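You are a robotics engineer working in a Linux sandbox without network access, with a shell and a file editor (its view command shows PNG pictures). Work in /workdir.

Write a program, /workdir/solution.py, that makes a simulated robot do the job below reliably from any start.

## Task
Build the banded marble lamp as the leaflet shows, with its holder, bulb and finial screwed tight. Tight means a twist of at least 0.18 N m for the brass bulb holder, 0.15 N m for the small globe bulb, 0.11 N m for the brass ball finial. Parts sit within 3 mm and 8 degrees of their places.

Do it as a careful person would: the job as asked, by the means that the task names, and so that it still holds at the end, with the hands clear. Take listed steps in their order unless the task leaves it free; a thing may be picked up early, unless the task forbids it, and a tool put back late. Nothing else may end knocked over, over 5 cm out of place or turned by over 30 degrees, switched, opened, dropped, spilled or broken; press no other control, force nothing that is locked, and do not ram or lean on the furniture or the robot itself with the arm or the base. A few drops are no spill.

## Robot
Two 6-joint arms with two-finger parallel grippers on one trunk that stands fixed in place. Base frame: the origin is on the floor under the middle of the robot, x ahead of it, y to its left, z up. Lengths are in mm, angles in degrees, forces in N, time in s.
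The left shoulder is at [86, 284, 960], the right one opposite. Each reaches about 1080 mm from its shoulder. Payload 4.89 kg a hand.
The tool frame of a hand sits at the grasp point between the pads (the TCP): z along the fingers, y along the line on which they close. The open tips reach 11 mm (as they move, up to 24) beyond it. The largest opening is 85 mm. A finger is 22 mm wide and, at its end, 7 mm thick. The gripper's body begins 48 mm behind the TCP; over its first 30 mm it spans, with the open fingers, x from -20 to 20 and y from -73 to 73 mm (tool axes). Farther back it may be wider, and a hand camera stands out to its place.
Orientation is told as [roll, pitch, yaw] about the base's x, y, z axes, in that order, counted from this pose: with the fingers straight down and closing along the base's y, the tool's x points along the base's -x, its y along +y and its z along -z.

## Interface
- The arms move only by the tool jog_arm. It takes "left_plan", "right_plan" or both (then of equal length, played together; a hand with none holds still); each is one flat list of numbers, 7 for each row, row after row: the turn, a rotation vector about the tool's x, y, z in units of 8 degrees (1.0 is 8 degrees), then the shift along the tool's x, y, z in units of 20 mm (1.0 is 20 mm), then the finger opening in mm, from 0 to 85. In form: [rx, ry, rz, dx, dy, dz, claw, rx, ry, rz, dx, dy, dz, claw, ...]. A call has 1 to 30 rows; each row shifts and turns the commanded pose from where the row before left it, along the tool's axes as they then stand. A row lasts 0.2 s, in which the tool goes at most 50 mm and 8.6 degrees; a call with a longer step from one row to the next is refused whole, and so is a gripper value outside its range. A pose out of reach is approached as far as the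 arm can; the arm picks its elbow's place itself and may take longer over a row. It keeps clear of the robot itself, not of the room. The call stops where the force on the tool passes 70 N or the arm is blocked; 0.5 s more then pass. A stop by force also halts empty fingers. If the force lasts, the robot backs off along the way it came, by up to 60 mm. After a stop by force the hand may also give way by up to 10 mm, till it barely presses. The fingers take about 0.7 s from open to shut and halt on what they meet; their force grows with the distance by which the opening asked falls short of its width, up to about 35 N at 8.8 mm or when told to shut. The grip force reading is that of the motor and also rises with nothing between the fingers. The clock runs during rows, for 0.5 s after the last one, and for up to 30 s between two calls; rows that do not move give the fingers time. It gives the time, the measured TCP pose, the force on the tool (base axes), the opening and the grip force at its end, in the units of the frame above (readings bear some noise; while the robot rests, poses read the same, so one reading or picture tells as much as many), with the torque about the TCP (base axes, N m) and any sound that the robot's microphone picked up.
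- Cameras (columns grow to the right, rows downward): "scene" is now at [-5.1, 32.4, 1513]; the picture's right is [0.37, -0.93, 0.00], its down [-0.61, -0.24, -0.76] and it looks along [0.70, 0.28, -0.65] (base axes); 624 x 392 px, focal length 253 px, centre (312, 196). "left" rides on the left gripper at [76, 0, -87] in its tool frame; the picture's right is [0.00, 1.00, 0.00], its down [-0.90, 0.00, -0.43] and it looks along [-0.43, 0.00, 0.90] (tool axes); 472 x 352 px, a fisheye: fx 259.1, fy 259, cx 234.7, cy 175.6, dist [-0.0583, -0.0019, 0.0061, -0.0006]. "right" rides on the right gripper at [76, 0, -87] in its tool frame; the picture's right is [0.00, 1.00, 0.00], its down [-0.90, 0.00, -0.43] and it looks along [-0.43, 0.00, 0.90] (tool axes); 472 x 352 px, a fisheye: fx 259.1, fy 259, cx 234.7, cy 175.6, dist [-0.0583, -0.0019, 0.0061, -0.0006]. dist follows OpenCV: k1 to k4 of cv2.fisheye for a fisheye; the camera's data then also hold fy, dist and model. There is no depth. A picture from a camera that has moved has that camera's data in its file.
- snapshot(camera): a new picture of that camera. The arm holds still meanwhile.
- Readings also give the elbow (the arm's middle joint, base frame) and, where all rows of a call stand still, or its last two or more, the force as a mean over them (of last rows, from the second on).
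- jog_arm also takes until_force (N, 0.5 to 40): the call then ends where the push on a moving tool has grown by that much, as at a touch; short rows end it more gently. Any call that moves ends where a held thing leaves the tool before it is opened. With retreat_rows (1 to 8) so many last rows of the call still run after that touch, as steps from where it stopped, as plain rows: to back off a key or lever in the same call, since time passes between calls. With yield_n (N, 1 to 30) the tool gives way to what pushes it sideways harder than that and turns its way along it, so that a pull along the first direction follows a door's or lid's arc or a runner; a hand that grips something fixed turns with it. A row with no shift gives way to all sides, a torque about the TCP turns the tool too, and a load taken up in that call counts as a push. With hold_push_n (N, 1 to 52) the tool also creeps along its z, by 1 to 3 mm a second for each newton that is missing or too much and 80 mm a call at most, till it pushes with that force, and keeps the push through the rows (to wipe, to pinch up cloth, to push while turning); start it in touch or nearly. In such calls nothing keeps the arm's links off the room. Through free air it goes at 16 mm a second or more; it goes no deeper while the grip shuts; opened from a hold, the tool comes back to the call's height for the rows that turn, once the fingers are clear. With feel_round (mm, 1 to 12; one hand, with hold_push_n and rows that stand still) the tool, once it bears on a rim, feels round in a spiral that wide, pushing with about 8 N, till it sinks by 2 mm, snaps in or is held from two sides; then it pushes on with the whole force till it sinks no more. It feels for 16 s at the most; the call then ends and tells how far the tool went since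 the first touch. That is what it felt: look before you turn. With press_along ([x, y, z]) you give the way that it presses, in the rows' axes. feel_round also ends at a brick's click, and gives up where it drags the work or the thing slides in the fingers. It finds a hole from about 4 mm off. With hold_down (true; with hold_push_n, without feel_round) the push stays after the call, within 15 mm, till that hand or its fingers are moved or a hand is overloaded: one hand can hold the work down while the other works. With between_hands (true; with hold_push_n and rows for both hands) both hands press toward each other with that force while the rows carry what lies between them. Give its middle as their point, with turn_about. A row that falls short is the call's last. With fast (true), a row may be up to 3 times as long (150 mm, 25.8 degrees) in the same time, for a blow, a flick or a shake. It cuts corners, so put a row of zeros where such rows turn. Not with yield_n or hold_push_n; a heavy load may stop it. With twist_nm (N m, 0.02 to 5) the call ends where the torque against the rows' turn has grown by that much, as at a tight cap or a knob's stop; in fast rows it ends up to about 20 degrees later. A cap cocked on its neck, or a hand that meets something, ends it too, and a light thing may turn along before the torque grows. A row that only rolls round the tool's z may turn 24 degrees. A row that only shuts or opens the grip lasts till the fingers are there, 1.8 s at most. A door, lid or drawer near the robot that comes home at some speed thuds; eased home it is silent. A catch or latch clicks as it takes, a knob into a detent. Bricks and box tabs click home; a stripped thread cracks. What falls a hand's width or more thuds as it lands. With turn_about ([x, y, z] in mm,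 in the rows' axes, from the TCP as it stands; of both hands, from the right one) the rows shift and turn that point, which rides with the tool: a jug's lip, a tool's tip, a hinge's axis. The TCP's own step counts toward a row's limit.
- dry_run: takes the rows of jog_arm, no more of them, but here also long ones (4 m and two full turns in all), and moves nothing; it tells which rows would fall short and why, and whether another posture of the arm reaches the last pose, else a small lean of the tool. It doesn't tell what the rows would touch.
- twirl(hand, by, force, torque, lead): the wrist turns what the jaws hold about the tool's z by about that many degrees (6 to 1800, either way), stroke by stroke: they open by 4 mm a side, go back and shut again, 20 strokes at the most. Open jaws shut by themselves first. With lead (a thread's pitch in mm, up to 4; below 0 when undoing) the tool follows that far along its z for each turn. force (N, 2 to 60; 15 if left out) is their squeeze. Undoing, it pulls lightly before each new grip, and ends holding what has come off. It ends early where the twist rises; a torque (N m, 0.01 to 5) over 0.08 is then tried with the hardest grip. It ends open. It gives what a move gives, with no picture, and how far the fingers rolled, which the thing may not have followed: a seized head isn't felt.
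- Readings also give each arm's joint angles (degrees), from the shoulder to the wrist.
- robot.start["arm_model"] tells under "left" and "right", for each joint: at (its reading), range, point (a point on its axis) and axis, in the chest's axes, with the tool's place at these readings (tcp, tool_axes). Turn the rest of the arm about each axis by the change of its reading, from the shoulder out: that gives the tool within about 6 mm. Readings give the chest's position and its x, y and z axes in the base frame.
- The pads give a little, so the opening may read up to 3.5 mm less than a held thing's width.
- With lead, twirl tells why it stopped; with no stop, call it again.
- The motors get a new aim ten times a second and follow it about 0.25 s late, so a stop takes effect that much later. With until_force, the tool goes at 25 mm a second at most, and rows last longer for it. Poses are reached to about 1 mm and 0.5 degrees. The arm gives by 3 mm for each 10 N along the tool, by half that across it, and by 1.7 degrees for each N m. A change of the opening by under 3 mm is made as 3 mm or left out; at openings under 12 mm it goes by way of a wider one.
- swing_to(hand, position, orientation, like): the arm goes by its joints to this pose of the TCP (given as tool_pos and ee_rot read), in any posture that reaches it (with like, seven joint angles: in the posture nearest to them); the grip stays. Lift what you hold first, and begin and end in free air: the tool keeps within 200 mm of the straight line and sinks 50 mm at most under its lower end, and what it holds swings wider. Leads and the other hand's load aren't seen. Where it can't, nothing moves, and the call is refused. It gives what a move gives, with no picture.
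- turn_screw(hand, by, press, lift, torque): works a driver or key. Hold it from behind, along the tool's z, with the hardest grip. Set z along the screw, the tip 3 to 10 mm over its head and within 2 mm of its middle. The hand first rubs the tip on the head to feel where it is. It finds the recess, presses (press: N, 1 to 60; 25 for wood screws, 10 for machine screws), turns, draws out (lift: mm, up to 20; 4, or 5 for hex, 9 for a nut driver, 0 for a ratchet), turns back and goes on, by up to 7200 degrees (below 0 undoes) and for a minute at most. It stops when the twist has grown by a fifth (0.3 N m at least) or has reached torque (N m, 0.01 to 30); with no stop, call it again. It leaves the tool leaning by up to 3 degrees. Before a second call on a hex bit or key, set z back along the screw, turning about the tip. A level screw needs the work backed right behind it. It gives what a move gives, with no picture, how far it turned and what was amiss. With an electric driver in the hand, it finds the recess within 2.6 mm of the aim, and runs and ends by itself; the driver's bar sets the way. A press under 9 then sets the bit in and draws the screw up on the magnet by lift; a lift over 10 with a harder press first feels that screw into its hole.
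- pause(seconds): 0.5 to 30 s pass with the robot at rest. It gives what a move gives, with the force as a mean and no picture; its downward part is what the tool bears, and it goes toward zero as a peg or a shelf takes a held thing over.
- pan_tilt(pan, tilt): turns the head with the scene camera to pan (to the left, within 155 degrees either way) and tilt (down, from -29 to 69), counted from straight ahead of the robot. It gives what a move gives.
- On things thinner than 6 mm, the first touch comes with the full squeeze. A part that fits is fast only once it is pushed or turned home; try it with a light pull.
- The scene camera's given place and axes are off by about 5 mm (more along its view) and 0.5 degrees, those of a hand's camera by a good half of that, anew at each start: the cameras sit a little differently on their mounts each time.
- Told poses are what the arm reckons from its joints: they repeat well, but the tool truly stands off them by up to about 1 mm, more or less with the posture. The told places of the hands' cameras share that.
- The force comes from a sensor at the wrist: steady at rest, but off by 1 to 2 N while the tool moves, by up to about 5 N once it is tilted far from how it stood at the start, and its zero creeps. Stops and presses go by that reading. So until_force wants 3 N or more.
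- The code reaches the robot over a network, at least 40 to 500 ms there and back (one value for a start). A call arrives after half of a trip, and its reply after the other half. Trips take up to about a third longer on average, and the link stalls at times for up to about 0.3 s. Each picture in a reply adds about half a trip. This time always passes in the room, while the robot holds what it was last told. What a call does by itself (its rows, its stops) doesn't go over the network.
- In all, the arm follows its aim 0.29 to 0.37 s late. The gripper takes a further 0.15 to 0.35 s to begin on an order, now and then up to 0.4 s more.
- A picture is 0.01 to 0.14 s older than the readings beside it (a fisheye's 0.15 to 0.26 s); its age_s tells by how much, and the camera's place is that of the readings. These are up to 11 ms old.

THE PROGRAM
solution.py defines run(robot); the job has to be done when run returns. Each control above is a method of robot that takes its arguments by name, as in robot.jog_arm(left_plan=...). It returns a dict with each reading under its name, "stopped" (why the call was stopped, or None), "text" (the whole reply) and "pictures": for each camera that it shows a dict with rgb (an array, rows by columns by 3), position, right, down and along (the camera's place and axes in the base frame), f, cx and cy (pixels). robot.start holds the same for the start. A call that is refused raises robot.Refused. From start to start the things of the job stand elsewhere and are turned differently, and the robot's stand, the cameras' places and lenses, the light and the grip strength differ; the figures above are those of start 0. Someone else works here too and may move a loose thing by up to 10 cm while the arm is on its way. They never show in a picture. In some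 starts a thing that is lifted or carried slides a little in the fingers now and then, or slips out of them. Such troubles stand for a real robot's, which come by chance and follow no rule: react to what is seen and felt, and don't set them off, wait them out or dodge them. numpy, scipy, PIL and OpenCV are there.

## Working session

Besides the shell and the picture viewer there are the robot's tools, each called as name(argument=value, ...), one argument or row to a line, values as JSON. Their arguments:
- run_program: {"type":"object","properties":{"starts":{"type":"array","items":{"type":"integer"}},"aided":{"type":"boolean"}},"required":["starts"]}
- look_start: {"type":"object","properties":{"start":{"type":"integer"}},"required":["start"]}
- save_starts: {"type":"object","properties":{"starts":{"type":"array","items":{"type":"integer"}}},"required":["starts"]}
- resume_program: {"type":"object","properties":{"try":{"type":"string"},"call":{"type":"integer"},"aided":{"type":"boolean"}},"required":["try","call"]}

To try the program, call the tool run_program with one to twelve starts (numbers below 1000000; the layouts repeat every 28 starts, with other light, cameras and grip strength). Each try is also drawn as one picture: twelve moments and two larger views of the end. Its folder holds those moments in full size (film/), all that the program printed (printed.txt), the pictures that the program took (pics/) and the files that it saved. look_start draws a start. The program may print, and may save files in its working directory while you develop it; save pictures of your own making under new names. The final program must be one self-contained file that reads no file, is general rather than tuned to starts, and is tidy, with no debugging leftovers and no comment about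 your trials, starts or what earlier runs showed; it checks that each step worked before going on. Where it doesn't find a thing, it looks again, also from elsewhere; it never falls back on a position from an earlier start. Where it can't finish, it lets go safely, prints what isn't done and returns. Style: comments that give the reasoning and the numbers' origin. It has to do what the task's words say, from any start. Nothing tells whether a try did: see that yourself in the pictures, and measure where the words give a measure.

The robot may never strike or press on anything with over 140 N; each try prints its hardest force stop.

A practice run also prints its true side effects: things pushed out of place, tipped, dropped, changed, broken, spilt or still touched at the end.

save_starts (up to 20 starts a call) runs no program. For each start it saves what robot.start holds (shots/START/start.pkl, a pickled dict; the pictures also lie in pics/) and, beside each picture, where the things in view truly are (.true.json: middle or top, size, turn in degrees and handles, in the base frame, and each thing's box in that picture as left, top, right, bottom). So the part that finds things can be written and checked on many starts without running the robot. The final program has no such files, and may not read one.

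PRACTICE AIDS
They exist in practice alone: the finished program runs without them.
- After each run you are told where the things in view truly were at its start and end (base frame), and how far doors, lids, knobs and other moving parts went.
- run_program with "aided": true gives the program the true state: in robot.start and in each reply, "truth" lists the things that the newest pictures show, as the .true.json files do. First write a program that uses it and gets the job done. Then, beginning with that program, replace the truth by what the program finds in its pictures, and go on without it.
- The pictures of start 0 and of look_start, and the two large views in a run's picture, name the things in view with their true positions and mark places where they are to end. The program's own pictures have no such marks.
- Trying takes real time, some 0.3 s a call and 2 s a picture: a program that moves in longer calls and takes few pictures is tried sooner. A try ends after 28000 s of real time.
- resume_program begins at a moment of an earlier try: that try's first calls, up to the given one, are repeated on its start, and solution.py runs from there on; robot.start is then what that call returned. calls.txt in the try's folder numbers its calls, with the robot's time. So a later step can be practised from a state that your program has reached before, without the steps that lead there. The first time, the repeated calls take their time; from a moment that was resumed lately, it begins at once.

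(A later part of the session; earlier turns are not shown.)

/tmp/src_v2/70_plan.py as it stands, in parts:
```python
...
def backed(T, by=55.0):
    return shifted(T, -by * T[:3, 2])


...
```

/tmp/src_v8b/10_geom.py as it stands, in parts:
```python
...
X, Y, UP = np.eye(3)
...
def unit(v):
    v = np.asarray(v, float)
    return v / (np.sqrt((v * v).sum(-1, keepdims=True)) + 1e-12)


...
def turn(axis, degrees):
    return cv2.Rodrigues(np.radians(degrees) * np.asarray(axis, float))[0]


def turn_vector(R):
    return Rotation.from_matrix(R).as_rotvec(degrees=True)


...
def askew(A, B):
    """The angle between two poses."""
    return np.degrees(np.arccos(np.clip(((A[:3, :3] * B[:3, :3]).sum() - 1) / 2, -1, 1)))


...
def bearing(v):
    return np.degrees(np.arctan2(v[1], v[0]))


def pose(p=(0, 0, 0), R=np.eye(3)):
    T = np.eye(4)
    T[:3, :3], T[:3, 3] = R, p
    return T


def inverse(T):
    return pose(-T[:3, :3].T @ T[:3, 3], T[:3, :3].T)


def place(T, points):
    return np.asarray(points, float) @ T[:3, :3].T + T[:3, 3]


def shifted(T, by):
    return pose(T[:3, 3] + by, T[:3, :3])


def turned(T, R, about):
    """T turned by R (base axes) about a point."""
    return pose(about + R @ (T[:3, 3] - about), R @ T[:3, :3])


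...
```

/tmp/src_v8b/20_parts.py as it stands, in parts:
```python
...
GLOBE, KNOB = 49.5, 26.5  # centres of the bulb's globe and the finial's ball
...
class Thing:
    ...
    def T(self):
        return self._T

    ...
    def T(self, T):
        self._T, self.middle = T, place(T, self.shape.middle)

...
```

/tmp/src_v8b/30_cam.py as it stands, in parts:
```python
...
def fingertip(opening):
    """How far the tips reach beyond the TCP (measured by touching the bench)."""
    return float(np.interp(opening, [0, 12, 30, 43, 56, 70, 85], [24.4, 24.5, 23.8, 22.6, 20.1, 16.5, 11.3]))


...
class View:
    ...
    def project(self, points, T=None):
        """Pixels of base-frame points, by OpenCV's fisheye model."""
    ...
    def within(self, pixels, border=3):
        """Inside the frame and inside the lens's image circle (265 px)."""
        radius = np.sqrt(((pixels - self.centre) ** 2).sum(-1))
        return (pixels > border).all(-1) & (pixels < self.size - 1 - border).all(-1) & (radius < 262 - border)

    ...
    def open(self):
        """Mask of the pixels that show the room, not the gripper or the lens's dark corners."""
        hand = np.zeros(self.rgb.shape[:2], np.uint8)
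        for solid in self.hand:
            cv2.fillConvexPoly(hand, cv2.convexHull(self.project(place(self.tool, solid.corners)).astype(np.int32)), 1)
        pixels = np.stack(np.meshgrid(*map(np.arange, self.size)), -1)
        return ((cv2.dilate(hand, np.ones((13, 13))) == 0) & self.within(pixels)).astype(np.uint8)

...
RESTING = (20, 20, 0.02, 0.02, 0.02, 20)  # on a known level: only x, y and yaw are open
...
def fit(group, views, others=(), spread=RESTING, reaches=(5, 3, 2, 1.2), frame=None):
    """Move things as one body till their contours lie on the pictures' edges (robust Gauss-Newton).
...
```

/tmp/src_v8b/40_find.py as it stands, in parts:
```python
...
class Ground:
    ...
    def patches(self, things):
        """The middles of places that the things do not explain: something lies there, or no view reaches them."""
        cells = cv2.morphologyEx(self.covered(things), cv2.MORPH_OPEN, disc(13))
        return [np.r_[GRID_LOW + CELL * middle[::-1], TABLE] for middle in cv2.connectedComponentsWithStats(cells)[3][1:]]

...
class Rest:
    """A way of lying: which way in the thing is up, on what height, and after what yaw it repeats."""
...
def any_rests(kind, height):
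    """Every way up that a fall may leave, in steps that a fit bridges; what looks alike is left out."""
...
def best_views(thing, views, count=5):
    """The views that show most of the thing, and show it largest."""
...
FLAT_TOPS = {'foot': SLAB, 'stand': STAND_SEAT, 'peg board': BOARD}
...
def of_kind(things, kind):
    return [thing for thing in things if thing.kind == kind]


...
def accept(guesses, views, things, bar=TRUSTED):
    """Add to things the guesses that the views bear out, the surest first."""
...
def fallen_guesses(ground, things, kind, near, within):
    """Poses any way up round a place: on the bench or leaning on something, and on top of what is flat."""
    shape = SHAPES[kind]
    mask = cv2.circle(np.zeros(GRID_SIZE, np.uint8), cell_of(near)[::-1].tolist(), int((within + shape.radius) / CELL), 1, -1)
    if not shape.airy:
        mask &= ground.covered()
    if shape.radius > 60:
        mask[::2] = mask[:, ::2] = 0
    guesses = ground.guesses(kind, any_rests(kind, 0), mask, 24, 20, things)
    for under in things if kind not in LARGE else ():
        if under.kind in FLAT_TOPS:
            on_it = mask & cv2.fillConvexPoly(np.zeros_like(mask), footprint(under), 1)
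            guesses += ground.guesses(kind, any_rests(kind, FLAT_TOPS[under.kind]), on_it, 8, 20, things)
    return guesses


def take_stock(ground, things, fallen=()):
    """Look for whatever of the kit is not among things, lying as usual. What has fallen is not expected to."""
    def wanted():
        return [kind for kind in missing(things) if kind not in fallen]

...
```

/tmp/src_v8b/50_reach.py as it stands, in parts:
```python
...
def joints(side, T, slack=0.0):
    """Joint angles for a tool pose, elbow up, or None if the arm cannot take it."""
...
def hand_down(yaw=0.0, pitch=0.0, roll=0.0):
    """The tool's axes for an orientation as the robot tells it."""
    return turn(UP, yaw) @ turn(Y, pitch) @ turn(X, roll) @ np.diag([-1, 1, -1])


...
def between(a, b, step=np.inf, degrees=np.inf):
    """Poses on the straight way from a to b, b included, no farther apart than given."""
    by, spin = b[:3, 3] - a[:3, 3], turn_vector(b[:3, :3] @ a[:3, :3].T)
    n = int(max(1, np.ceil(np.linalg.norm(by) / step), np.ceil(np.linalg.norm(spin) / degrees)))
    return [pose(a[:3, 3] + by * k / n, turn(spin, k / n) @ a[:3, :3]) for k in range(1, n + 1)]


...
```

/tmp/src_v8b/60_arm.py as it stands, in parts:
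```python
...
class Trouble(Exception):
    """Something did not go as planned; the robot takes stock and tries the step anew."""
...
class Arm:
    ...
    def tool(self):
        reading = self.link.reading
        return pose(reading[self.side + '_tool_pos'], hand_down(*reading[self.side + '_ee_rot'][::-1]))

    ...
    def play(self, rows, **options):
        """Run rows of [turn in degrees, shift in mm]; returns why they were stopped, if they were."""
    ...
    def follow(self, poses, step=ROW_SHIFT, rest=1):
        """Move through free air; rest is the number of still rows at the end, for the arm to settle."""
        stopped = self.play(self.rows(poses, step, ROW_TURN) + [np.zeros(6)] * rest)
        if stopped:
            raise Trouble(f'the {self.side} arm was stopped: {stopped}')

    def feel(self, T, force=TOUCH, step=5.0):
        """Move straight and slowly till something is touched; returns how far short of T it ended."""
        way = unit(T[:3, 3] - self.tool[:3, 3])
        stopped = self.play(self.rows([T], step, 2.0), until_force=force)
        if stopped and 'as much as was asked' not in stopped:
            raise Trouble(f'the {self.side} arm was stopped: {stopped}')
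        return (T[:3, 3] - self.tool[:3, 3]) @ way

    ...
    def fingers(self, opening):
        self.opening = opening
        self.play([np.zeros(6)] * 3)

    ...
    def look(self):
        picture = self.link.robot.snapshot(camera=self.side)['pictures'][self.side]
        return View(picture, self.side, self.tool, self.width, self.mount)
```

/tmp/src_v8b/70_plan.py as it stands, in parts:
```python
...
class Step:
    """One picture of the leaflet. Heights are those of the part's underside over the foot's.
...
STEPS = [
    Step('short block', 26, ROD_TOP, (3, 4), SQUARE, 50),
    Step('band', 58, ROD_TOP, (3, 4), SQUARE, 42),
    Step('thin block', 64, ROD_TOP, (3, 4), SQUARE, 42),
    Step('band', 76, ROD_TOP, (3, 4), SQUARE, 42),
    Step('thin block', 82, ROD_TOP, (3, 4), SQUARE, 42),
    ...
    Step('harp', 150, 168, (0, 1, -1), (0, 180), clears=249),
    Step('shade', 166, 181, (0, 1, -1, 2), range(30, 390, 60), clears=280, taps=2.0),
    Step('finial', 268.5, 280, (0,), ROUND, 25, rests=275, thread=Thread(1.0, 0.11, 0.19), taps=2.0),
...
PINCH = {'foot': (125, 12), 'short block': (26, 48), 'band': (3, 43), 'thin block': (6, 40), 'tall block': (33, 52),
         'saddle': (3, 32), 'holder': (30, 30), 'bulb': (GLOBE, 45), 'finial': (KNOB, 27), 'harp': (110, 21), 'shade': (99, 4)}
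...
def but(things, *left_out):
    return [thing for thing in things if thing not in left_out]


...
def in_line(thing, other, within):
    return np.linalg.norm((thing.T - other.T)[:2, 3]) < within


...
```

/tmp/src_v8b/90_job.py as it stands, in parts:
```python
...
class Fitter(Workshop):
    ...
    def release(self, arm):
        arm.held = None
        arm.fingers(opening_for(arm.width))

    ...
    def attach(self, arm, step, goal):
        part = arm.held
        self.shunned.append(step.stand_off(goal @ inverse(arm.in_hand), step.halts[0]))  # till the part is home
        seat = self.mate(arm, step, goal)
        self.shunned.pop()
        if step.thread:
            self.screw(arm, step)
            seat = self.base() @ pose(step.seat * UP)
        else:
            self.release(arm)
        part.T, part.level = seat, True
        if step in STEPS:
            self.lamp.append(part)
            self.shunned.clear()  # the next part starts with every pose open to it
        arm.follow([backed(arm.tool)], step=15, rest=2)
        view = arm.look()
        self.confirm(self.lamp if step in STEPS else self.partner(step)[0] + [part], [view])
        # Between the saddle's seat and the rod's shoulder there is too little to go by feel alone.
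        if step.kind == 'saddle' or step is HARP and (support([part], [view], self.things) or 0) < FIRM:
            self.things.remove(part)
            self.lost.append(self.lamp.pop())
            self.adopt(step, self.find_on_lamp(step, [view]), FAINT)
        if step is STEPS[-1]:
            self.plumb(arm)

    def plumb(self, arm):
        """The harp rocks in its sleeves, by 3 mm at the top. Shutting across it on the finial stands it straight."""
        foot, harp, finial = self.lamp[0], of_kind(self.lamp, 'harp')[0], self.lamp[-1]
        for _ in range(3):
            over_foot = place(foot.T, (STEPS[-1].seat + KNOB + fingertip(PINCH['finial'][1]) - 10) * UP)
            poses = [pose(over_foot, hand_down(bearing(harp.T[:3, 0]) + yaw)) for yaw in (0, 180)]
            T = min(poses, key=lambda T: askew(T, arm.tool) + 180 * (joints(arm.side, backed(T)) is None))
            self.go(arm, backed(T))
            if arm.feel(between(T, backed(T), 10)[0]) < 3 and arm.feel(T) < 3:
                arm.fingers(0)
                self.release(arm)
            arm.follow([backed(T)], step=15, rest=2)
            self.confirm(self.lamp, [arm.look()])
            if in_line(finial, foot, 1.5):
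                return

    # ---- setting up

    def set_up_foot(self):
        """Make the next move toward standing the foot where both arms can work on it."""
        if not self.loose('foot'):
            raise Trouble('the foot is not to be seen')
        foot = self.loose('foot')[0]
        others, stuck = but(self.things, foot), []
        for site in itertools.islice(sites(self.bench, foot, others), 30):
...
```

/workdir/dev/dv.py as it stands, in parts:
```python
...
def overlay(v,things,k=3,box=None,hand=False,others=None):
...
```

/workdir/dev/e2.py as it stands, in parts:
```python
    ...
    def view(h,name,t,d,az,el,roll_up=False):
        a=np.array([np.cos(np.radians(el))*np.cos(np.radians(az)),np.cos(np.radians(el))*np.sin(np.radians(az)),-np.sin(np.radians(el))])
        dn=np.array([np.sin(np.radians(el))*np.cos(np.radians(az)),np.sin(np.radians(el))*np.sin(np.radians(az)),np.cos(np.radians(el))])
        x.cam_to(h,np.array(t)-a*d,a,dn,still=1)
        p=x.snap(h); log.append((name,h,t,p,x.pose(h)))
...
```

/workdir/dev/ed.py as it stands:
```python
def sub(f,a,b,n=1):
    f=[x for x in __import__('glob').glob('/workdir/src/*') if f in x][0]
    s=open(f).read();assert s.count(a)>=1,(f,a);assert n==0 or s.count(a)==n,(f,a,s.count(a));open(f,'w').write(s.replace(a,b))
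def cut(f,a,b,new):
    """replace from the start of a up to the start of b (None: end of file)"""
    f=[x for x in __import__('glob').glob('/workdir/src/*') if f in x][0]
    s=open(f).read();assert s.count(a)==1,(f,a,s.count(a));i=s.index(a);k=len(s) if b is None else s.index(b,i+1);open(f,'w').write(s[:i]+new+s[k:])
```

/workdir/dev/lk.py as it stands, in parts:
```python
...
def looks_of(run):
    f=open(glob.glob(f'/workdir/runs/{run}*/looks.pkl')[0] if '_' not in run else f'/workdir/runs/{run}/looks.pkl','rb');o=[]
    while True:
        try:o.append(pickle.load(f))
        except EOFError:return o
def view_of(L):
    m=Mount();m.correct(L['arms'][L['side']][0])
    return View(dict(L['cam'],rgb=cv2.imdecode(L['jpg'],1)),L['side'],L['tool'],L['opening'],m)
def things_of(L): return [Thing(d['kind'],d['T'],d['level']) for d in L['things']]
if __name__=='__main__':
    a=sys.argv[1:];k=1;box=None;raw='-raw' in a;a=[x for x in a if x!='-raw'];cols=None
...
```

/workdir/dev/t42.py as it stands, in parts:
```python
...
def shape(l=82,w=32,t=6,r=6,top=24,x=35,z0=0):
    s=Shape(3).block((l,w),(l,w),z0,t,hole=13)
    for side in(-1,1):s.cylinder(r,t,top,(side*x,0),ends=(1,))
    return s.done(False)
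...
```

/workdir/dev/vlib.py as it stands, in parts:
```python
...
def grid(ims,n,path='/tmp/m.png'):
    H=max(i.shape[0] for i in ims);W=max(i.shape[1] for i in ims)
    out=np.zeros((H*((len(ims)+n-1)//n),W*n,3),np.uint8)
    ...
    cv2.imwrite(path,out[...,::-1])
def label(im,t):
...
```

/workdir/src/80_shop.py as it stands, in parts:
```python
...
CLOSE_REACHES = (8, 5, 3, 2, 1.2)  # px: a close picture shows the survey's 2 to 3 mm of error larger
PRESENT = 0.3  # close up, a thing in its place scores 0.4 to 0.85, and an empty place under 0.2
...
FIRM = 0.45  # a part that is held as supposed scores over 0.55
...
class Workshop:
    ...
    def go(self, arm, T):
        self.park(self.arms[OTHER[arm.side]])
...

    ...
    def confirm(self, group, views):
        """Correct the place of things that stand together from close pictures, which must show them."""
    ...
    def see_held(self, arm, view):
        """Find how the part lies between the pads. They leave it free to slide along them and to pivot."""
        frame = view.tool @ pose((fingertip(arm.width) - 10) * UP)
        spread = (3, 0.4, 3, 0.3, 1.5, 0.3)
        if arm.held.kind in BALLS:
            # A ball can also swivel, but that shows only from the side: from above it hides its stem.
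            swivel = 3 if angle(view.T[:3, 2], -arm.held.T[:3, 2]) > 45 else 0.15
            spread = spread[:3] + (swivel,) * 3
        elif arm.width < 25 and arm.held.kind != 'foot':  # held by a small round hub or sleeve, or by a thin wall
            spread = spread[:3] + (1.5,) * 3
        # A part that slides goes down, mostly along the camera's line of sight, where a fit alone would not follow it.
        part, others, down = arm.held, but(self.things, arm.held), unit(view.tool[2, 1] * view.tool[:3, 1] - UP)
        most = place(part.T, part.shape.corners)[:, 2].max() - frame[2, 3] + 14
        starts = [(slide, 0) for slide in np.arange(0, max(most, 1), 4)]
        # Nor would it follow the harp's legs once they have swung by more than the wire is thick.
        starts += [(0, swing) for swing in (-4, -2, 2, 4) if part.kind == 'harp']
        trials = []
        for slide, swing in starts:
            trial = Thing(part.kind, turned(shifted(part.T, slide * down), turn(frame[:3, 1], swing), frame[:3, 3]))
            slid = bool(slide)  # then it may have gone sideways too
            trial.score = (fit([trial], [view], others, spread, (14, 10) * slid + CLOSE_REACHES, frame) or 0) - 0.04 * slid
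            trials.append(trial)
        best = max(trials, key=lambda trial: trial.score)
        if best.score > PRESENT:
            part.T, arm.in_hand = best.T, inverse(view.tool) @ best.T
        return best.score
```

View /tmp/m.png

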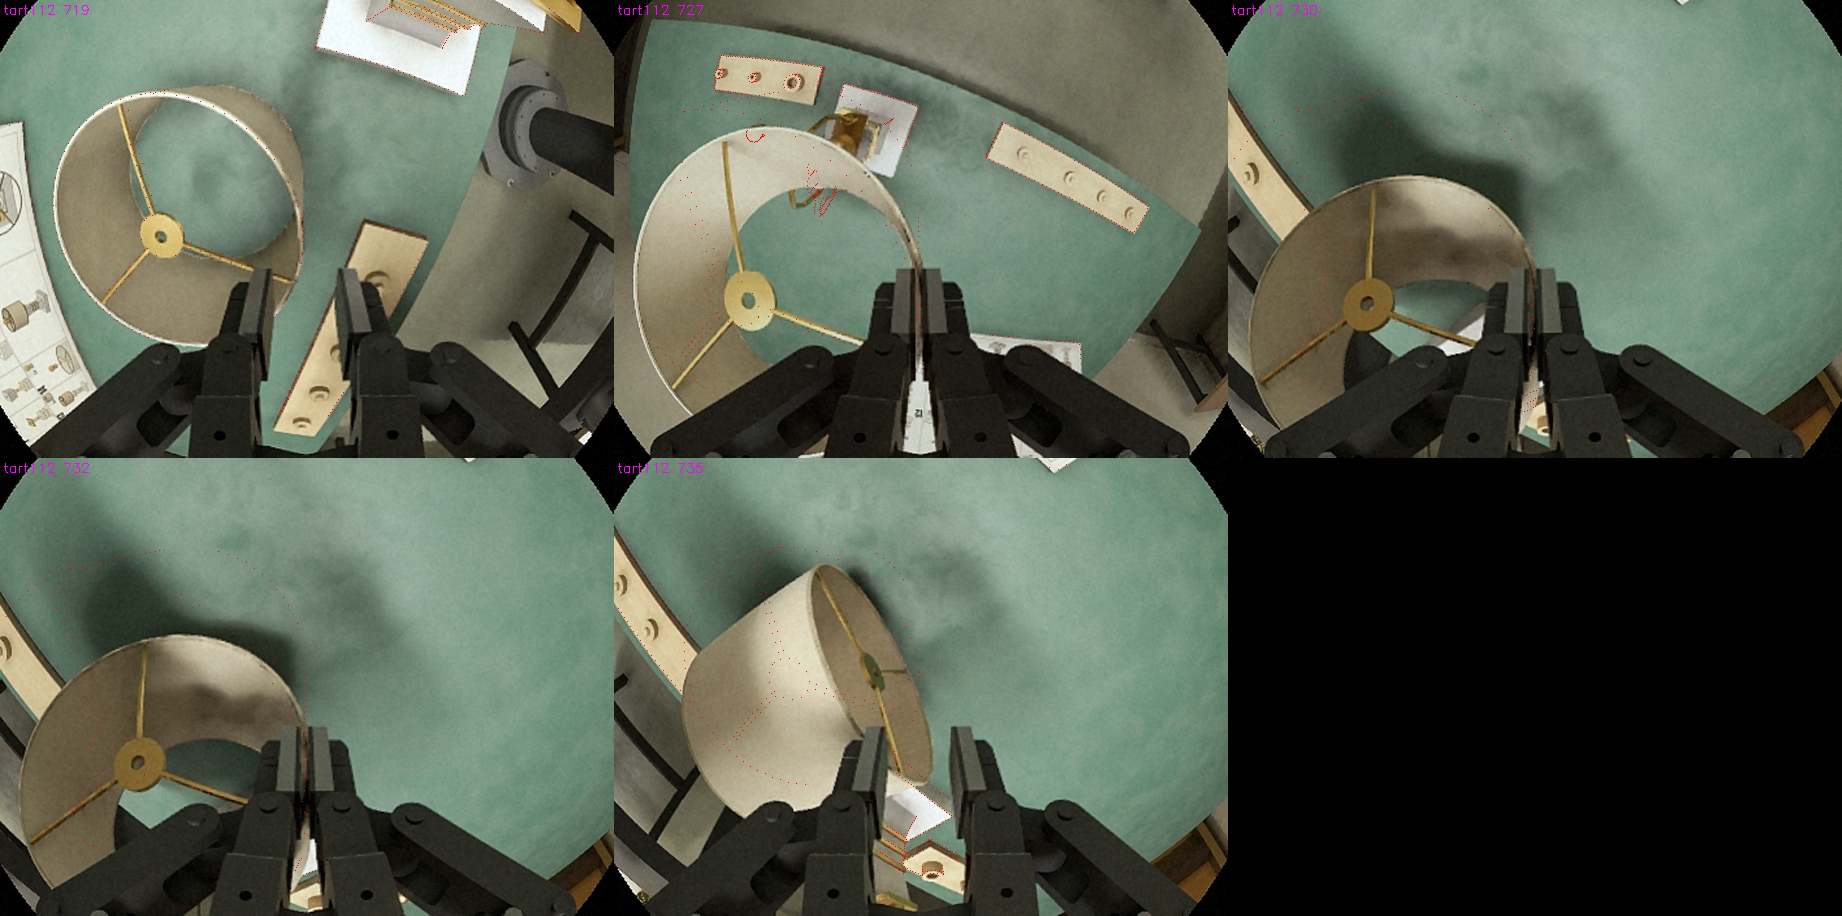

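```bash
cd /workdir; cat > /tmp/e1.py <<'EOF'
from ed import *
cut('80_shop.py', "        # A part that slides goes down, mostly", None, '''        part, others, down = arm.held, but(self.things, arm.held), unit(view.tool[2, 1] * view.tool[:3, 1] - UP)

        def tried(slide, swing):
            trial = Thing(part.kind, turned(shifted(part.T, slide * down), turn(frame[:3, 1], swing), frame[:3, 3]))
            far = bool(slide) or abs(swing) > 4  # then it may have gone sideways too
            trial.score = (fit([trial], [view], others, spread, (14, 10) * far + CLOSE_REACHES, frame) or 0) - 0.04 * far
            return trial

        # A part that slides goes down, mostly along the camera's line of sight, where a fit alone would not follow it.
        most = place(part.T, part.shape.corners)[:, 2].max() - frame[2, 3] + 14
        trials = [tried(slide, 0) for slide in np.arange(0, max(most, 1), 4)]
        # Nor would it follow the harp's legs once they have swung by more than the wire is thick.
        trials += [tried(0, swing) for swing in (-4, -2, 2, 4) if part.kind == 'harp']
        if part.shape.airy and max(trial.score for trial in trials) < FIRM:  # so tall a part swings far at a light touch
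            trials += [tried(slide, swing) for slide in (0, 7) for swing in range(-65, 70, 10)]
        best = max(trials, key=lambda trial: trial.score)
        if best.score > PRESENT:
            part.T, arm.in_hand = best.T, inverse(view.tool) @ best.T
        return best.score
''')
EOF
PYTHONPATH=/workdir/dev python3 /tmp/e1.py; tail -c 300 src/80_shop.py | cat -A | tail -4 | cut -c1-80; head -c 200 src/90_job.py | head -3; cd dev; cat > t73.py <<'EOF'
from lk import *
import types
np.set_printoptions(precision=1,suppress=True)
LL={L['n']:L for L in looks_of('033_start112')};ims=[]
for n in (727,730,732):
    L=LL[n];w=Workshop.__new__(Workshop);w.things=things_of(L);v=view_of(L);e,o,i,H=L['arms'][L['side']]
    arm=types.SimpleNamespace(held=w.things[i],in_hand=H,width=L['opening']);T0=arm.held.T;t0=time.time()
    r=w.see_held(arm,v);print(n,round(r,2),turn_vector(inverse(v.tool)[:3,:3]@arm.held.T[:3,:3]@T0[:3,:3].T@v.tool[:3,:3]),time.time()-t0);ims.append(label(overlay(v,w.things,1.3),str(n)))
grid(ims,3)
EOF
python3 t73.py
```

```text
        best = max(trials, key=lambda trial: trial.score)$
        if best.score > PRESENT:$
            part.T, arm.in_hand = best.T, inverse(view.tool) @ best.T$
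        return best.score$
# ======================================================================================
# Building the lamp
# ======================================================================================
727 0.76 [  1.5 -29.3  -3.4] 2.4248857498168945
730 0.68 [ -0.6 -64.9  -3.8] 1.7698957920074463
732 0.69 [ -0.1 -65.5  -3.7] 1.4115557670593262
```

View /tmp/m.png

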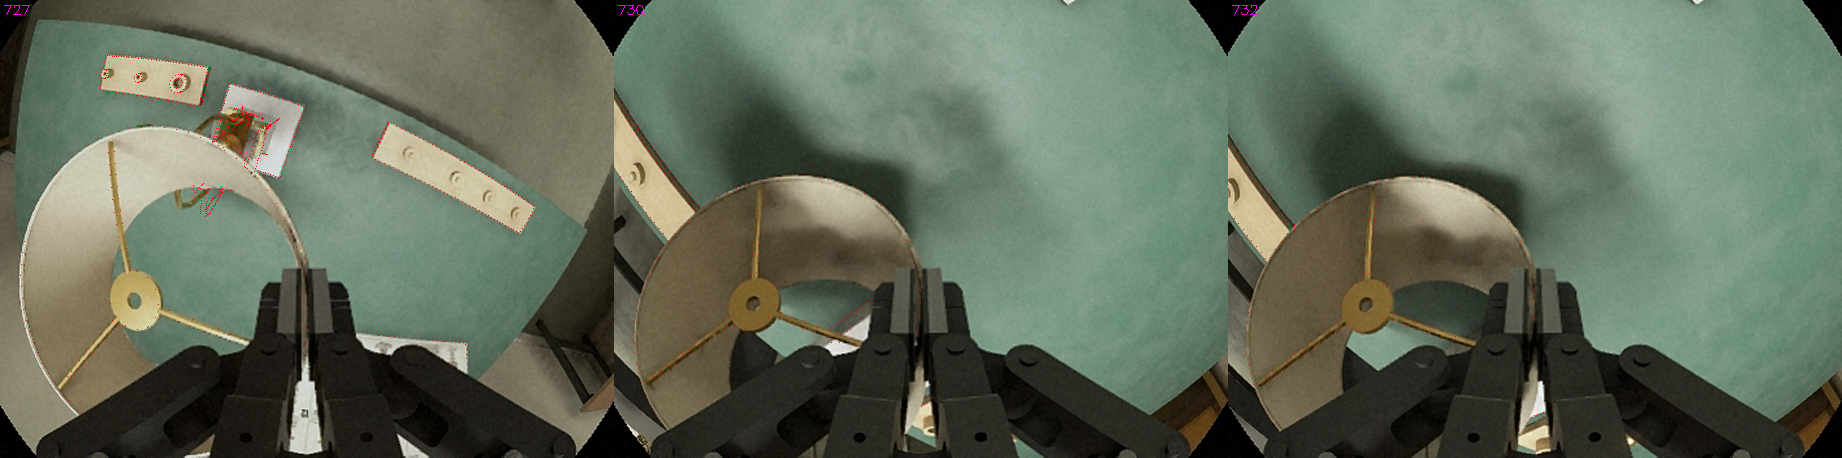

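```bash
cd /workdir/runs; for d in 02[67]_start* 03[0-3]_start*; do awk -v d=$d '/PICK shade/{p=$5" "$7} /MATE shade/{m=1;next} m&&/jog_a/{j=$0} m&&/held moved/{match(j,/F \[[^]]*\]/);f=substr(j,RSTART,RLENGTH);match(j,/ w [0-9.]*/);w=substr(j,RSTART,RLENGTH);sub(/.*held moved/,"");print d,p,w,f,$0;m=0}' $d/log.txt; done | cut -c5-130 | head -64
```

```text
start52 left 0  w 3.9 F [-0.2, -1.6, -0.9]  [-0.9  3.2 -0.2] [0.7 1.  1. ] sup 0.32 0.7 
start53 right 2  w 4.8 F [0.9, -0.2, -0.6]  [-0.2 -0.8 -0.6] [-0.9 -0.7  1.2] sup 0.67 0.84 
start54 right 0  w 2.9 F [1.1, -0.6, -0.7]  [-2.6 -0.6  1. ] [-0.7  1.3  2.6] sup 0.38 0.68 
start55 left 0  w 3.9 F [0.6, 0.5, -0.8]  [-2.   2.2 -1.2] [-0.1  1.   0.1] sup 0.33 0.74 
start56 right 0  w 2.7 F [0.7, -0.9, -0.7]  [-2.8 -0.4  1.6] [-0.9  1.   2.4] sup 0.34 0.68 
start57 left 0  w 2.7 F [0.5, 0.4, -0.3]  [ 1.5  3.  -0.4] [1.2 0.3 2.1] sup 0.3 0.72 
start58 right 1  w 5.1 F [2.3, 0.0, -1.2]  [-0.1 -0.3 -0.2] [-0.1 -0.6  0.2] sup 0.7 0.76 
start59 right 0  w 4.8 F [1.3, 0.5, -1.8]  [-1.9  0.4  0.2] [-0.1  1.2  1.2] sup 0.46 0.7 
start60 right 2  w 2.8 F [0.6, -1.2, -1.7]  [-0.9  1.9 -6. ] [2.3 0.2 1.1] sup 0.38 0.76 
start61 right 0  w 3.6 F [-0.3, -0.5, -0.6]  [-2.6 -3.  -1.3] [ 1.1  1.6 -0.7] sup 0.31 0.64 
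start62 right 0  w 2.7 F [1.6, -0.4, 1.7]  [-1.2 -1.8 -0.4] [-1.   0.7 -0.6] sup 0.48 0.74 
start63 right 0  w 2.8 F [0.2, -1.2, -1.3]  [-3.3 -0.1  1. ] [-1.1  1.5  1.1] sup 0.34 0.65 
start64 right 1  w 4.8 F [0.3, 0.0, -0.5]  [-0.3  0.2 -2.1] [ 0.6 -0.4 -0.6] sup 0.56 0.79 
start65 right 0  w 2.7 F [0.5, 0.0, -0.4]  [-3.4 -1.   1.2] [ 0.3  0.8 -1.2] sup 0.4 0.76 
start67 right 2  w 5.5 F [1.5, -1.2, 1.2]  [ 0.1 -1.4 -0.1] [-0.5 -1.8  0.3] sup 0.42 0.81 
start69 left 0  w 4.8 F [0.6, -0.3, -0.7]  [-0.2  2.4 -0.1] [1.1 0.6 0.3] sup 0.42 0.75 
start70 right 1  w 4.8 F [-1.2, 0.6, -1.0]  [ 0.6 -1.  -0.6] [-1.5 -1.7  2.8] sup 0.47 0.76 
start71 right 0  w 4.7 F [-0.1, 0.7, -1.3]  [-0.6 -1.  -1.2] [-0.4 -0.6 -1.3] sup 0.43 0.68 
start72 right 0  w 2.9 F [0.1, -0.4, -2.0]  [-1.5  3.5 -0.1] [0.6 1.5 0.5] sup 0.26 0.61 
start74 right 2  w 5.1 F [0.9, -0.9, -0.2]  [ 0.2 -0.3 -0.1] [-1.8 -1.5  0.2] sup 0.57 0.82 
start75 right 0  w 3.6 F [-0.8, -0.3, 0.2]  [-3.5  2.4 -2.2] [-0.6  1.2  2.1] sup 0.26 0.64 
start78 right 0  w 2.9 F [0.3, -0.1, -0.8]  [-1.9  2.1 -0.9] [-0.2  1.6  3.4] sup 0.25 0.69 
start79 right 2  w 5.1 F [0.0, 0.4, 0.1]  [-0.2 -1.8  0.2] [-2.2 -0.4 -0.2] sup 0.64 0.75 
start80 left 0  w 3.6 F [-0.1, 0.4, -1.5]  [-0.9  3.2  0.7] [0.5 1.  1.5] sup 0.33 0.67 
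start81 right 2  w 3.7 F [0.1, -1.8, -0.4]  [-1.  -1.3 -1.8] [-0.2 -0.  -0. ] sup 0.46 0.84 
start82 right 0  w 2.9 F [0.2, -0.8, -1.0]  [-2.  -0.9  1. ] [-1.1  1.3  0.7] sup 0.38 0.64 
start83 left 0  w 3.9 F [0.0, -0.9, -0.8]  [ 1.5  3.3 -0.9] [1.4 0.4 0.9] sup 0.3 0.69 
start84 right 0  w 2.9 F [0.4, -0.7, -1.1]  [-2.1 -1.2  0.9] [-1.4  1.4  0.5] sup 0.39 0.63 
start85 left 0  w 3.5 F [0.2, 0.6, -1.1]  [ 2.1  3.  -0.2] [ 1.3 -0.1  1.5] sup 0.34 0.69 
start86 right 1  w 4.8 F [0.1, -0.3, 0.2]  [-0.2 -0.8 -1.1] [ 0.3 -0.4 -0.6] sup 0.55 0.8 
start87 left 0  w 2.8 F [-0.2, 0.1, -0.7]  [-1.9  1.6  0.3] [ 1.1  1.  -1.4] sup 0.46 0.68 
start87 left 0  w 4.8 F [-0.1, 0.7, 0.2]  [0.5 2.6 0.4] [1.1 0.5 1.7] sup 0.4 0.7 
start76 right 2  w 5.2 F [0.7, 0.3, -1.7]  [ 1.  -0.2 -3.3] [-0.1 -2.1  0.8] sup 0.48 0.79 
start76 right 2  w 4.0 F [0.4, -1.0, -0.5]  [-0.9  0.7 -1.2] [ 1.6  0.6 -0.6] sup 0.59 0.77 
start76 right 2  w 4.0 F [-0.1, -0.9, -1.9]  [ 0.6 -0.2 -0.4] [-0.9 -1.4  1.3] sup 0.6 0.82 
start76 right 2  w 5.2 F [-0.3, -1.4, -1.5]  [-1.8  1.1 -0.8] [1.6 1.8 0.1] sup 0.57 0.77 
start76 right 2  w 3.6 F [0.3, 0.0, -2.7]  [ 0.3 -2.3 -5.1] [-0.7 -0.8 -0.5] sup 0.46 0.8 
start76 right 2  w 4.0 F [-0.5, -1.1, -1.7]  [-0.6  0.4 -0.7] [ 1.5  0.2 -0.6] sup 0.6 0.8 
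start76 right 2  w 4.9 F [0.1, -0.8, -1.9]  [-0.2 -0.4 -2. ] [ 0.3 -0.6 -1.6] sup 0.48 0.78 
start76 right 2  w 4.0 F [0.6, -1.1, -2.2]  [ 1.1  0.5 -0.3] [-0.7 -1.6  1.5] sup 0.54 0.82 
start77 left 0  w 3.1 F [-0.2, -0.2, 0.4]  [1.1 3.8 0.3] [1.2 0.5 3.5] sup 0.32 0.68 
start88 right 2  w 2.9 F [0.8, 2.5, -1.0]  [ 0.  -0.  -0.3] [-0.  -0.8  0.1] sup 0.71 0.79 
start89 right 0  w 4.0 F [-0.6, -0.6, -0.7]  [-2.5 -2.6  0.8] [-0.   1.5 -2.1] sup 0.28 0.63 
start90 left 0  w 2.9 F [-0.6, -0.8, -0.5]  [-2.1 -0.   0. ] [ 0.   1.1 -1. ] sup 0.46 0.63 
start91 right 0  w 2.7 F [0.7, 0.1, -0.3]  [-2.   2.4  1.2] [0.5 1.2 2.5] sup 0.33 0.7 
start92 right 1  w 4.7 F [0.6, -0.7, -0.9]  [-0.9  0.8 -1.2] [ 0.9 -0.4 -0.4] sup 0.61 0.78 
start93 right 0  w 2.7 F [0.6, 0.2, -0.3]  [-0.6 -3.1 -0.2] [-0.7  0.6 -1.2] sup 0.34 0.68 
start94 left 1  w 4.9 F [0.9, 0.2, -0.9]  [2.  0.3 1.2] [-1.8 -2.   0.3] sup 0.65 0.81 
start95 right 2  w 5.3 F [-0.7, -1.4, -1.1]  [-0.1 -1.9  0.3] [-0.7 -1.6  0.2] sup 0.53 0.81 
start96 right 0  w 4.4 F [-0.2, 0.9, -1.0]  [-0.7 -2.6 -1.2] [-0.6  0.6 -3. ] sup 0.27 0.65 
start97 left 0  w 4.9 F [-0.2, -0.5, -0.1]  [-1.9  1.1 -0.1] [ 0.4  1.1 -0. ] sup 0.41 0.69 
start101 right 1  w 2.8 F [-0.5, -0.9, -1.4]  [ 0.  -1.1 -2.4] [-0.2 -0.9  0.3] sup 0.44 0.74 
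start102 right 2  w 5.2 F [1.0, -0.7, -2.4]  [ 0.7 -1.  -0.1] [ 0.6 -1.6  0.4] sup 0.51 0.8 
start103 right 0  w 4.0 F [-0.3, -0.1, -0.6]  [-3.3  1.3 -0.9] [-0.7  0.9  0.2] sup 0.33 0.67 
start106 right 0  w 2.7 F [0.7, -1.4, 0.1]  [-1.7  2.1 -0.8] [-0.3  1.3  3. ] sup 0.27 0.68 
start107 right 2  w 5.6 F [0.9, 0.8, 0.5]  [-0.2 -2.5  0.4] [-2.2 -0.4 -1.2] sup 0.55 0.72 
start108 left 0  w 4.2 F [-0.3, -0.7, -0.5]  [-0.8  3.7 -0.2] [0.8 0.9 1.9] sup 0.32 0.71 
start98 right 0  w 2.7 F [-0.1, -0.2, -0.4]  [-2.9  1.3 -0.8] [-0.6  1.7  2.6] sup 0.34 0.65 
start99 left 0  w 2.8 F [0.2, -1.2, -1.2]  [ 1.4  3.1 -3.4] [1.6 0.1 2.2] sup 0.24 0.66 
start112 left 0  w 3.2 F [1.0, 4.3, 5.8]  [0. 0. 0.] [0. 0. 0.] sup 0.21 0.29 
start114 right 1  w 5.2 F [0.2, 0.7, 0.2]  [ 0.3 -0.1  0.2] [-0.2 -1.  -0.1] sup 0.61 0.72 
start120 right 1  w 3.7 F [-0.6, 0.1, 0.1]  [-2.  -1.4 -2.5] [-2.  -0.1  4.3] sup 0.29 0.65 
```

```bash
cd /workdir; cat > /tmp/e1.py <<'EOF'
from ed import *
sub('80_shop.py', """        best = max(trials, key=lambda trial: trial.score)
        if best.score > PRESENT:
            part.T, arm.in_hand = best.T, inverse(view.tool) @ best.T
""", """        best = max(trials, key=lambda trial: trial.score)
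        if best.score > PRESENT:
            part.T, arm.in_hand, before = best.T, inverse(view.tool) @ best.T, part.T
            if part.kind == 'shade' and askew(before, part.T) > 10:  # the way that was planned for it no longer holds
                raise Trouble('the shade has swung in the fingers')
""")
sub('70_plan.py', """    Step('shade', 166, 181, (0, 1, -1, 2), range(30, 390, 60), clears=280, taps=2.0),""",
"""    # The shade gets 12 mm more over the harp's stud, in case it sags: a sideways push of 3 N up there tips the lamp.
    Step('shade', 166, 181, (0, 1, -1, 2), range(30, 390, 60), clears=292, taps=2.0),""")
sub('90_job.py', """        if step is STEPS[-1]:
            self.plumb(arm)
""", """        if step is STEPS[-1]:
            self.plumb(arm)
""")
cut('90_job.py', "    def plumb(self", "    # ---- setting up", '''    def plumb(self, arm):
        """The harp rocks in its sleeves, by 4 mm at the top. Held straight by the finial and twisted, it wedges in them."""
        foot, harp, finial = self.lamp[0], of_kind(self.lamp, 'harp')[0], self.lamp[-1]
        for _ in range(3):
            if in_line(finial, foot, 2):
                return
            over_foot = place(foot.T, (STEPS[-1].seat + KNOB + fingertip(PINCH['finial'][1]) - 10) * UP)
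            poses = [pose(over_foot, hand_down(bearing(harp.T[:3, 0]) + yaw)) for yaw in (0, 180)]
            T = min(poses, key=lambda T: askew(T, arm.tool) + 180 * (joints(arm.side, backed(T)) is None))
            self.go(arm, backed(T))
            if arm.feel(between(T, backed(T), 10)[0]) < 3 and arm.feel(T) < 3:
                arm.fingers(0)
                arm.play([np.r_[2 * UP, 0, 0, 0]] * 5, twist_nm=0.08)  # the way that tightens the finial
                self.release(arm)
            arm.follow([backed(T)], step=15, rest=2)
            self.confirm(self.lamp, [arm.look()])

''')
EOF
PYTHONPATH=/workdir/dev python3 /tmp/e1.py; cd dev; (./simall.sh 0 27 > /tmp/sim.txt 2>&1 &) ; cat > t74.py <<'EOF'
from lk import *
np.set_printoptions(precision=2,suppress=True)
def scene(run,a,b):
    LL=[L for L in looks_of(run) if a<=L['n']<=b];return [view_of(L) for L in LL],things_of(LL[-1]),[L['n'] for L in LL]
if __name__=='__main__':
    V,TH,N=scene('033_start112',738,774);print(N,[t.kind for t in TH][-5:])
    g=Ground(V);print('patches',g.patches(TH))
    at=np.array([785,196,755.])
    for t in fallen_guesses(g,TH,'shade',at,10)[:10]:print(t.middle,t.T[2,:3],t.T[:3,2],round(t.score,2))
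    grid([label(overlay(v,[],1),str(n)) for v,n in list(zip(V,N))[-8:]],4)
EOF
python3 t74.py
```

```text
[738, 740, 742, 744, 746, 748, 750, 754, 756, 758, 760, 762, 764, 767, 770, 772, 774] ['harp', 'leaflet', 'peg board', 'stand', 'finial']
patches [array([787.87, 189.12, 740.  ]), array([1202.58,  522.81,  740.  ])]
[792.5 192.5 830.7] [0.87 0.   0.5 ] [-0.84  0.21  0.5 ] 0.36
[797.5 207.5 830.7] [0.87 0.   0.5 ] [-0.81  0.31  0.5 ] 0.36
[772.5  187.5  825.03] [0.97 0.   0.26] [-0.91  0.31  0.26] 0.33
[752.5  287.5  825.03] [0.97 0.   0.26] [-0.93  0.26  0.26] 0.32
[692.5  232.5  825.03] [0.97 0.   0.26] [-0.96 -0.11  0.26] 0.31
[692.5  212.5  825.03] [0.97 0.   0.26] [-0.96 -0.11  0.26] 0.3
[757.5 272.5 830.7] [0.87 0.   0.5 ] [-0.87  0.    0.5 ] 0.3
[782.5 167.5 830.7] [0.87 0.   0.5 ] [-0.84  0.21  0.5 ] 0.3
[717.5  182.5  825.03] [0.97 0.   0.26] [-0.08 -0.96  0.26] 0.29
[797.5  202.5  823.54] [0.5  0.   0.87] [0.4  0.29 0.87] 0.29
```

View /tmp/m.png

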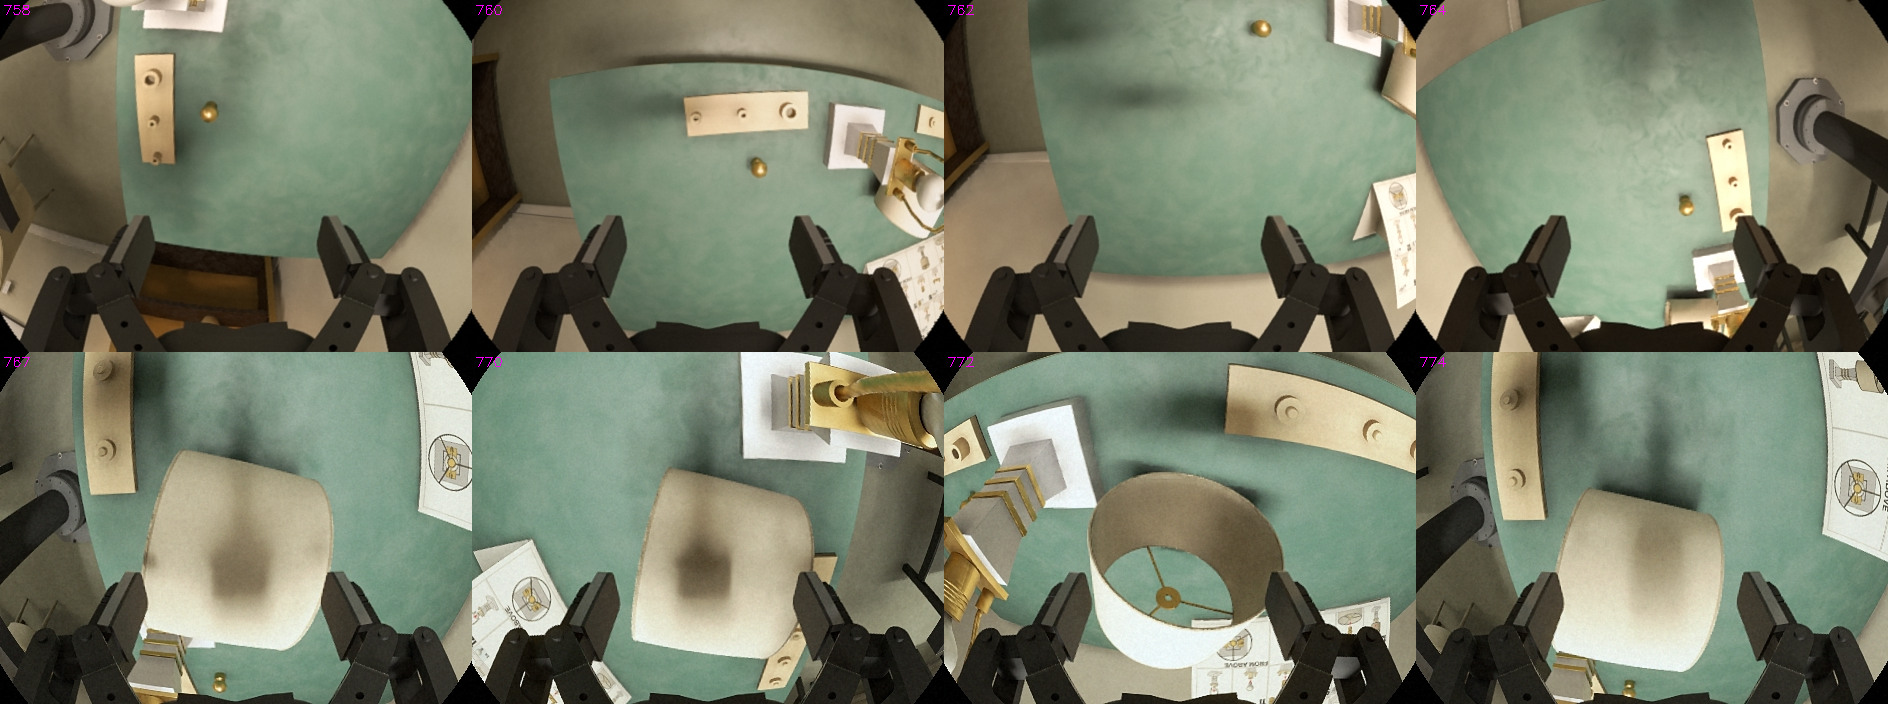

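```bash
cd /workdir; cat > /tmp/e1.py <<'EOF'
from ed import *
sub('40_find.py', """            guesses += ground.guesses(kind, any_rests(kind, FLAT_TOPS[under.kind]), on_it, 8, 20, things)
    return guesses
""", """            guesses += ground.guesses(kind, any_rests(kind, FLAT_TOPS[under.kind]), on_it, 8, 20, things)
    if kind == 'shade':  # on its side it has no level edge, but it is so large that a fit finds it from 20 mm off
        rest = Rest(kind, X, 360).T
        lying = [Thing(kind, pose(near * [1, 1, 0], turn(UP, yaw)) @ rest, level=False) for yaw in range(0, 360, 15)]
        lying.sort(key=lambda guess: -(fit([guess], best_views(guess, ground.views, 4), things, RESTING, (20, 14, 8, 5)) or 0))
        guesses = lying[:4] + guesses[:8]
    return guesses
""")
EOF
PYTHONPATH=/workdir/dev python3 /tmp/e1.py; cd dev; cat > t75.py <<'EOF'
from t74 import *
V,TH,N=scene('033_start112',738,772);g=Ground(V);t0=time.time()
for d in ((0,0),(12,-14)):
    at=np.r_[g.patches(TH)[0][:2]+d,755];T2=list(TH)
    G=fallen_guesses(g,T2,'shade',at,10);accept(G,g.views,T2,.55);print([round(t.score or 0,2) for t in G])
    t=T2[-1];print(t.kind,t.middle,t.T[:3,2],t.score,time.time()-t0)
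grid([label(overlay(v,T2,1.2),str(n)) for v,n in list(zip(V,N))[-3:]],3)
EOF
python3 t75.py; cd ../runs; for s in 119 121; do sed -n '/DROPPED/,$p' 033_start$s/log.txt | grep -vE "look$|SURVEY|CKPT|jog_a" | cut -c1-150 | head -14; done; cat /tmp/sim.txt
```

```text
[np.float64(0.82), np.float64(0.82), np.float64(0.82), np.float64(0.7), np.float64(0.14), np.float64(0.11), np.float64(0.11), np.float64(0.12), np.float64(0.17), np.float64(0.13), np.float64(0.14), np.float64(0.14)]
shade [783.79 195.26 814.96] [ 0.97 -0.23  0.  ] 0.8213498247815222 21.899996280670166
[np.float64(0.82), np.float64(0.69), np.float64(0.86), np.float64(0.7), np.float64(0.14), np.float64(0.11), np.float64(0.12), np.float64(0.17), np.float64(0.13), np.float64(0.14), np.float64(0.12), np.float64(0.14)]
shade [783.8  195.24 814.98] [ 0.97 -0.23  0.  ] 0.8621831642281106 37.71754717826843
[290 901s] DROPPED harp
[292 909s] TROUBLE the harp has slipped out
[323 975s] HUNTING harp
[343 1065s]   ONLAMP harp 150.0 0.21 11 
[350 1101s] HUNT harp (array([ 867.4, -462.3,  751.2]), array([0.1, 1. , 0. ]), np.float64(0.53), '')
[354 1120s] TROUBLE the harp is not seen where it was
[354 1120s]   confirm harp 1 moved [0. 0. 0.] [0. 0. 0.] sup 0.34  
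[382 1182s] HUNTING harp
[402 1270s]   ONLAMP harp 150.0 0.23 11 
[409 1307s] HUNT harp (array([ 867.5, -462.3,  750.5]), array([0.1, 1. , 0. ]), np.float64(0.56), '')
[413 1327s] TROUBLE the harp is not seen where it was
[413 1327s]   confirm harp 1 moved [0. 0. 0.] [0. 0. 0.] sup 0.36  
[441 1390s] HUNTING harp
[453 1438s] HUNT harp (array([ 867.9, -462. ,  749.6]), array([0.1, 1. , 0. ]), np.float64(0.58), '')
[381 1172s] DROPPED harp
[383 1180s] TROUBLE the harp has slipped out
[414 1247s] HUNTING harp
[434 1336s]   ONLAMP harp 149.9 0.23 11 
[440 1367s] HUNT harp (array([ 784.2, -461.9,  746.6]), array([0. , 1. , 0.1]), np.float64(0.53), '')
[444 1386s]   confirm harp 1 moved [-0.9 -1.   2.4] [-3.4  5.4  0.6] sup 0.39  
[444 1386s] PICK harp right lean -4 w 6 [ 783.6 -461.2  752.5]
[446 1390s]   confirm harp 1 moved [-1.4  0.9  1.2] [ 2.2  1.4 -0.5] sup 0.41  
[449 1396s] TROUBLE the fingers shut to 0.0 mm on the harp
[480 1465s] HUNTING harp
[499 1550s]   ONLAMP harp 149.9 0.23 11 
[505 1582s] HUNT harp not found
[505 1582s] TROUBLE no harp is to be seen
[533 1655s] HUNTING harp
```

View /tmp/m.png

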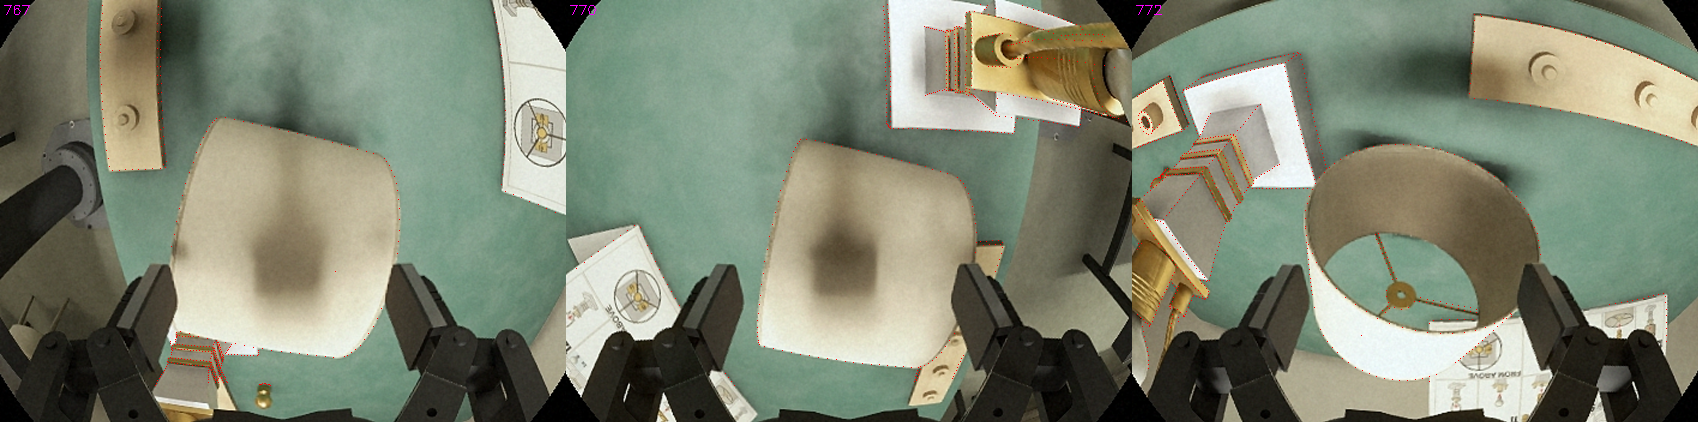

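```bash
cd /workdir/dev; cat /tmp/sim.txt; for s in 111 116; do sed -n '/DROPPED/,$p' ../runs/033_start$s/log.txt | grep -vE "look$|SURVEY|CKPT|jog_a" | cut -c1-130 | head -9; done; cat > t76.py <<'EOF'
from t74 import *
ims=[]
for run,c in (('033_start111',(802,120,759)),('033_start116',(733,106,774)),('033_start119',(869,-463,745))):
    LL=looks_of(run);n0=[int(l.split()[0][1:]) for l in open(f'/workdir/runs/{run}/log.txt') if 'HUNTING harp' in l][0]
    LL=[L for L in LL if n0<L['n']<n0+30];c=np.array(c,float)
    LL.sort(key=lambda L:np.linalg.norm(view_of(L).T[:3,3]-c)+1000*(not view_of(L).within(view_of(L).project(c[None]))[0]))
    for L in LL[:3]: ims.append(label(overlay(view_of(L),[],1.3),f"{run} {L['n']}"))
grid(ims,3)
EOF
python3 t76.py
```

```text
[321 1054s] DROPPED harp
[323 1062s] TROUBLE the harp has slipped out
[354 1133s] HUNTING harp
[375 1231s]   ONLAMP harp 150.0 0.4 11 
[375 1231s] HUNT harp not found
[375 1231s] TROUBLE no harp is to be seen
[403 1316s] HUNTING harp
[440 1484s]   ONLAMP harp 150.0 0.39 11 
[440 1484s] HUNT harp not found
[421 1345s] DROPPED harp
[423 1351s] TROUBLE the harp has slipped out
[452 1421s] HUNTING harp
[468 1518s]   ONLAMP harp 150.0 0.21 11 
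[468 1518s] HUNT harp (array([732.5, 117. , 954.8]), array([-0. , -0.1,  1. ]), np.float64(0.21), '')
[468 1518s] PICK harp left lean 0 w 21 [732.5 117.  954.8]
[471 1560s] TROUBLE the harp is not seen where it was
[471 1560s]   confirm harp 1 moved [0. 0. 0.] [0. 0. 0.] sup 0.1  
[499 1628s] HUNTING harp
```

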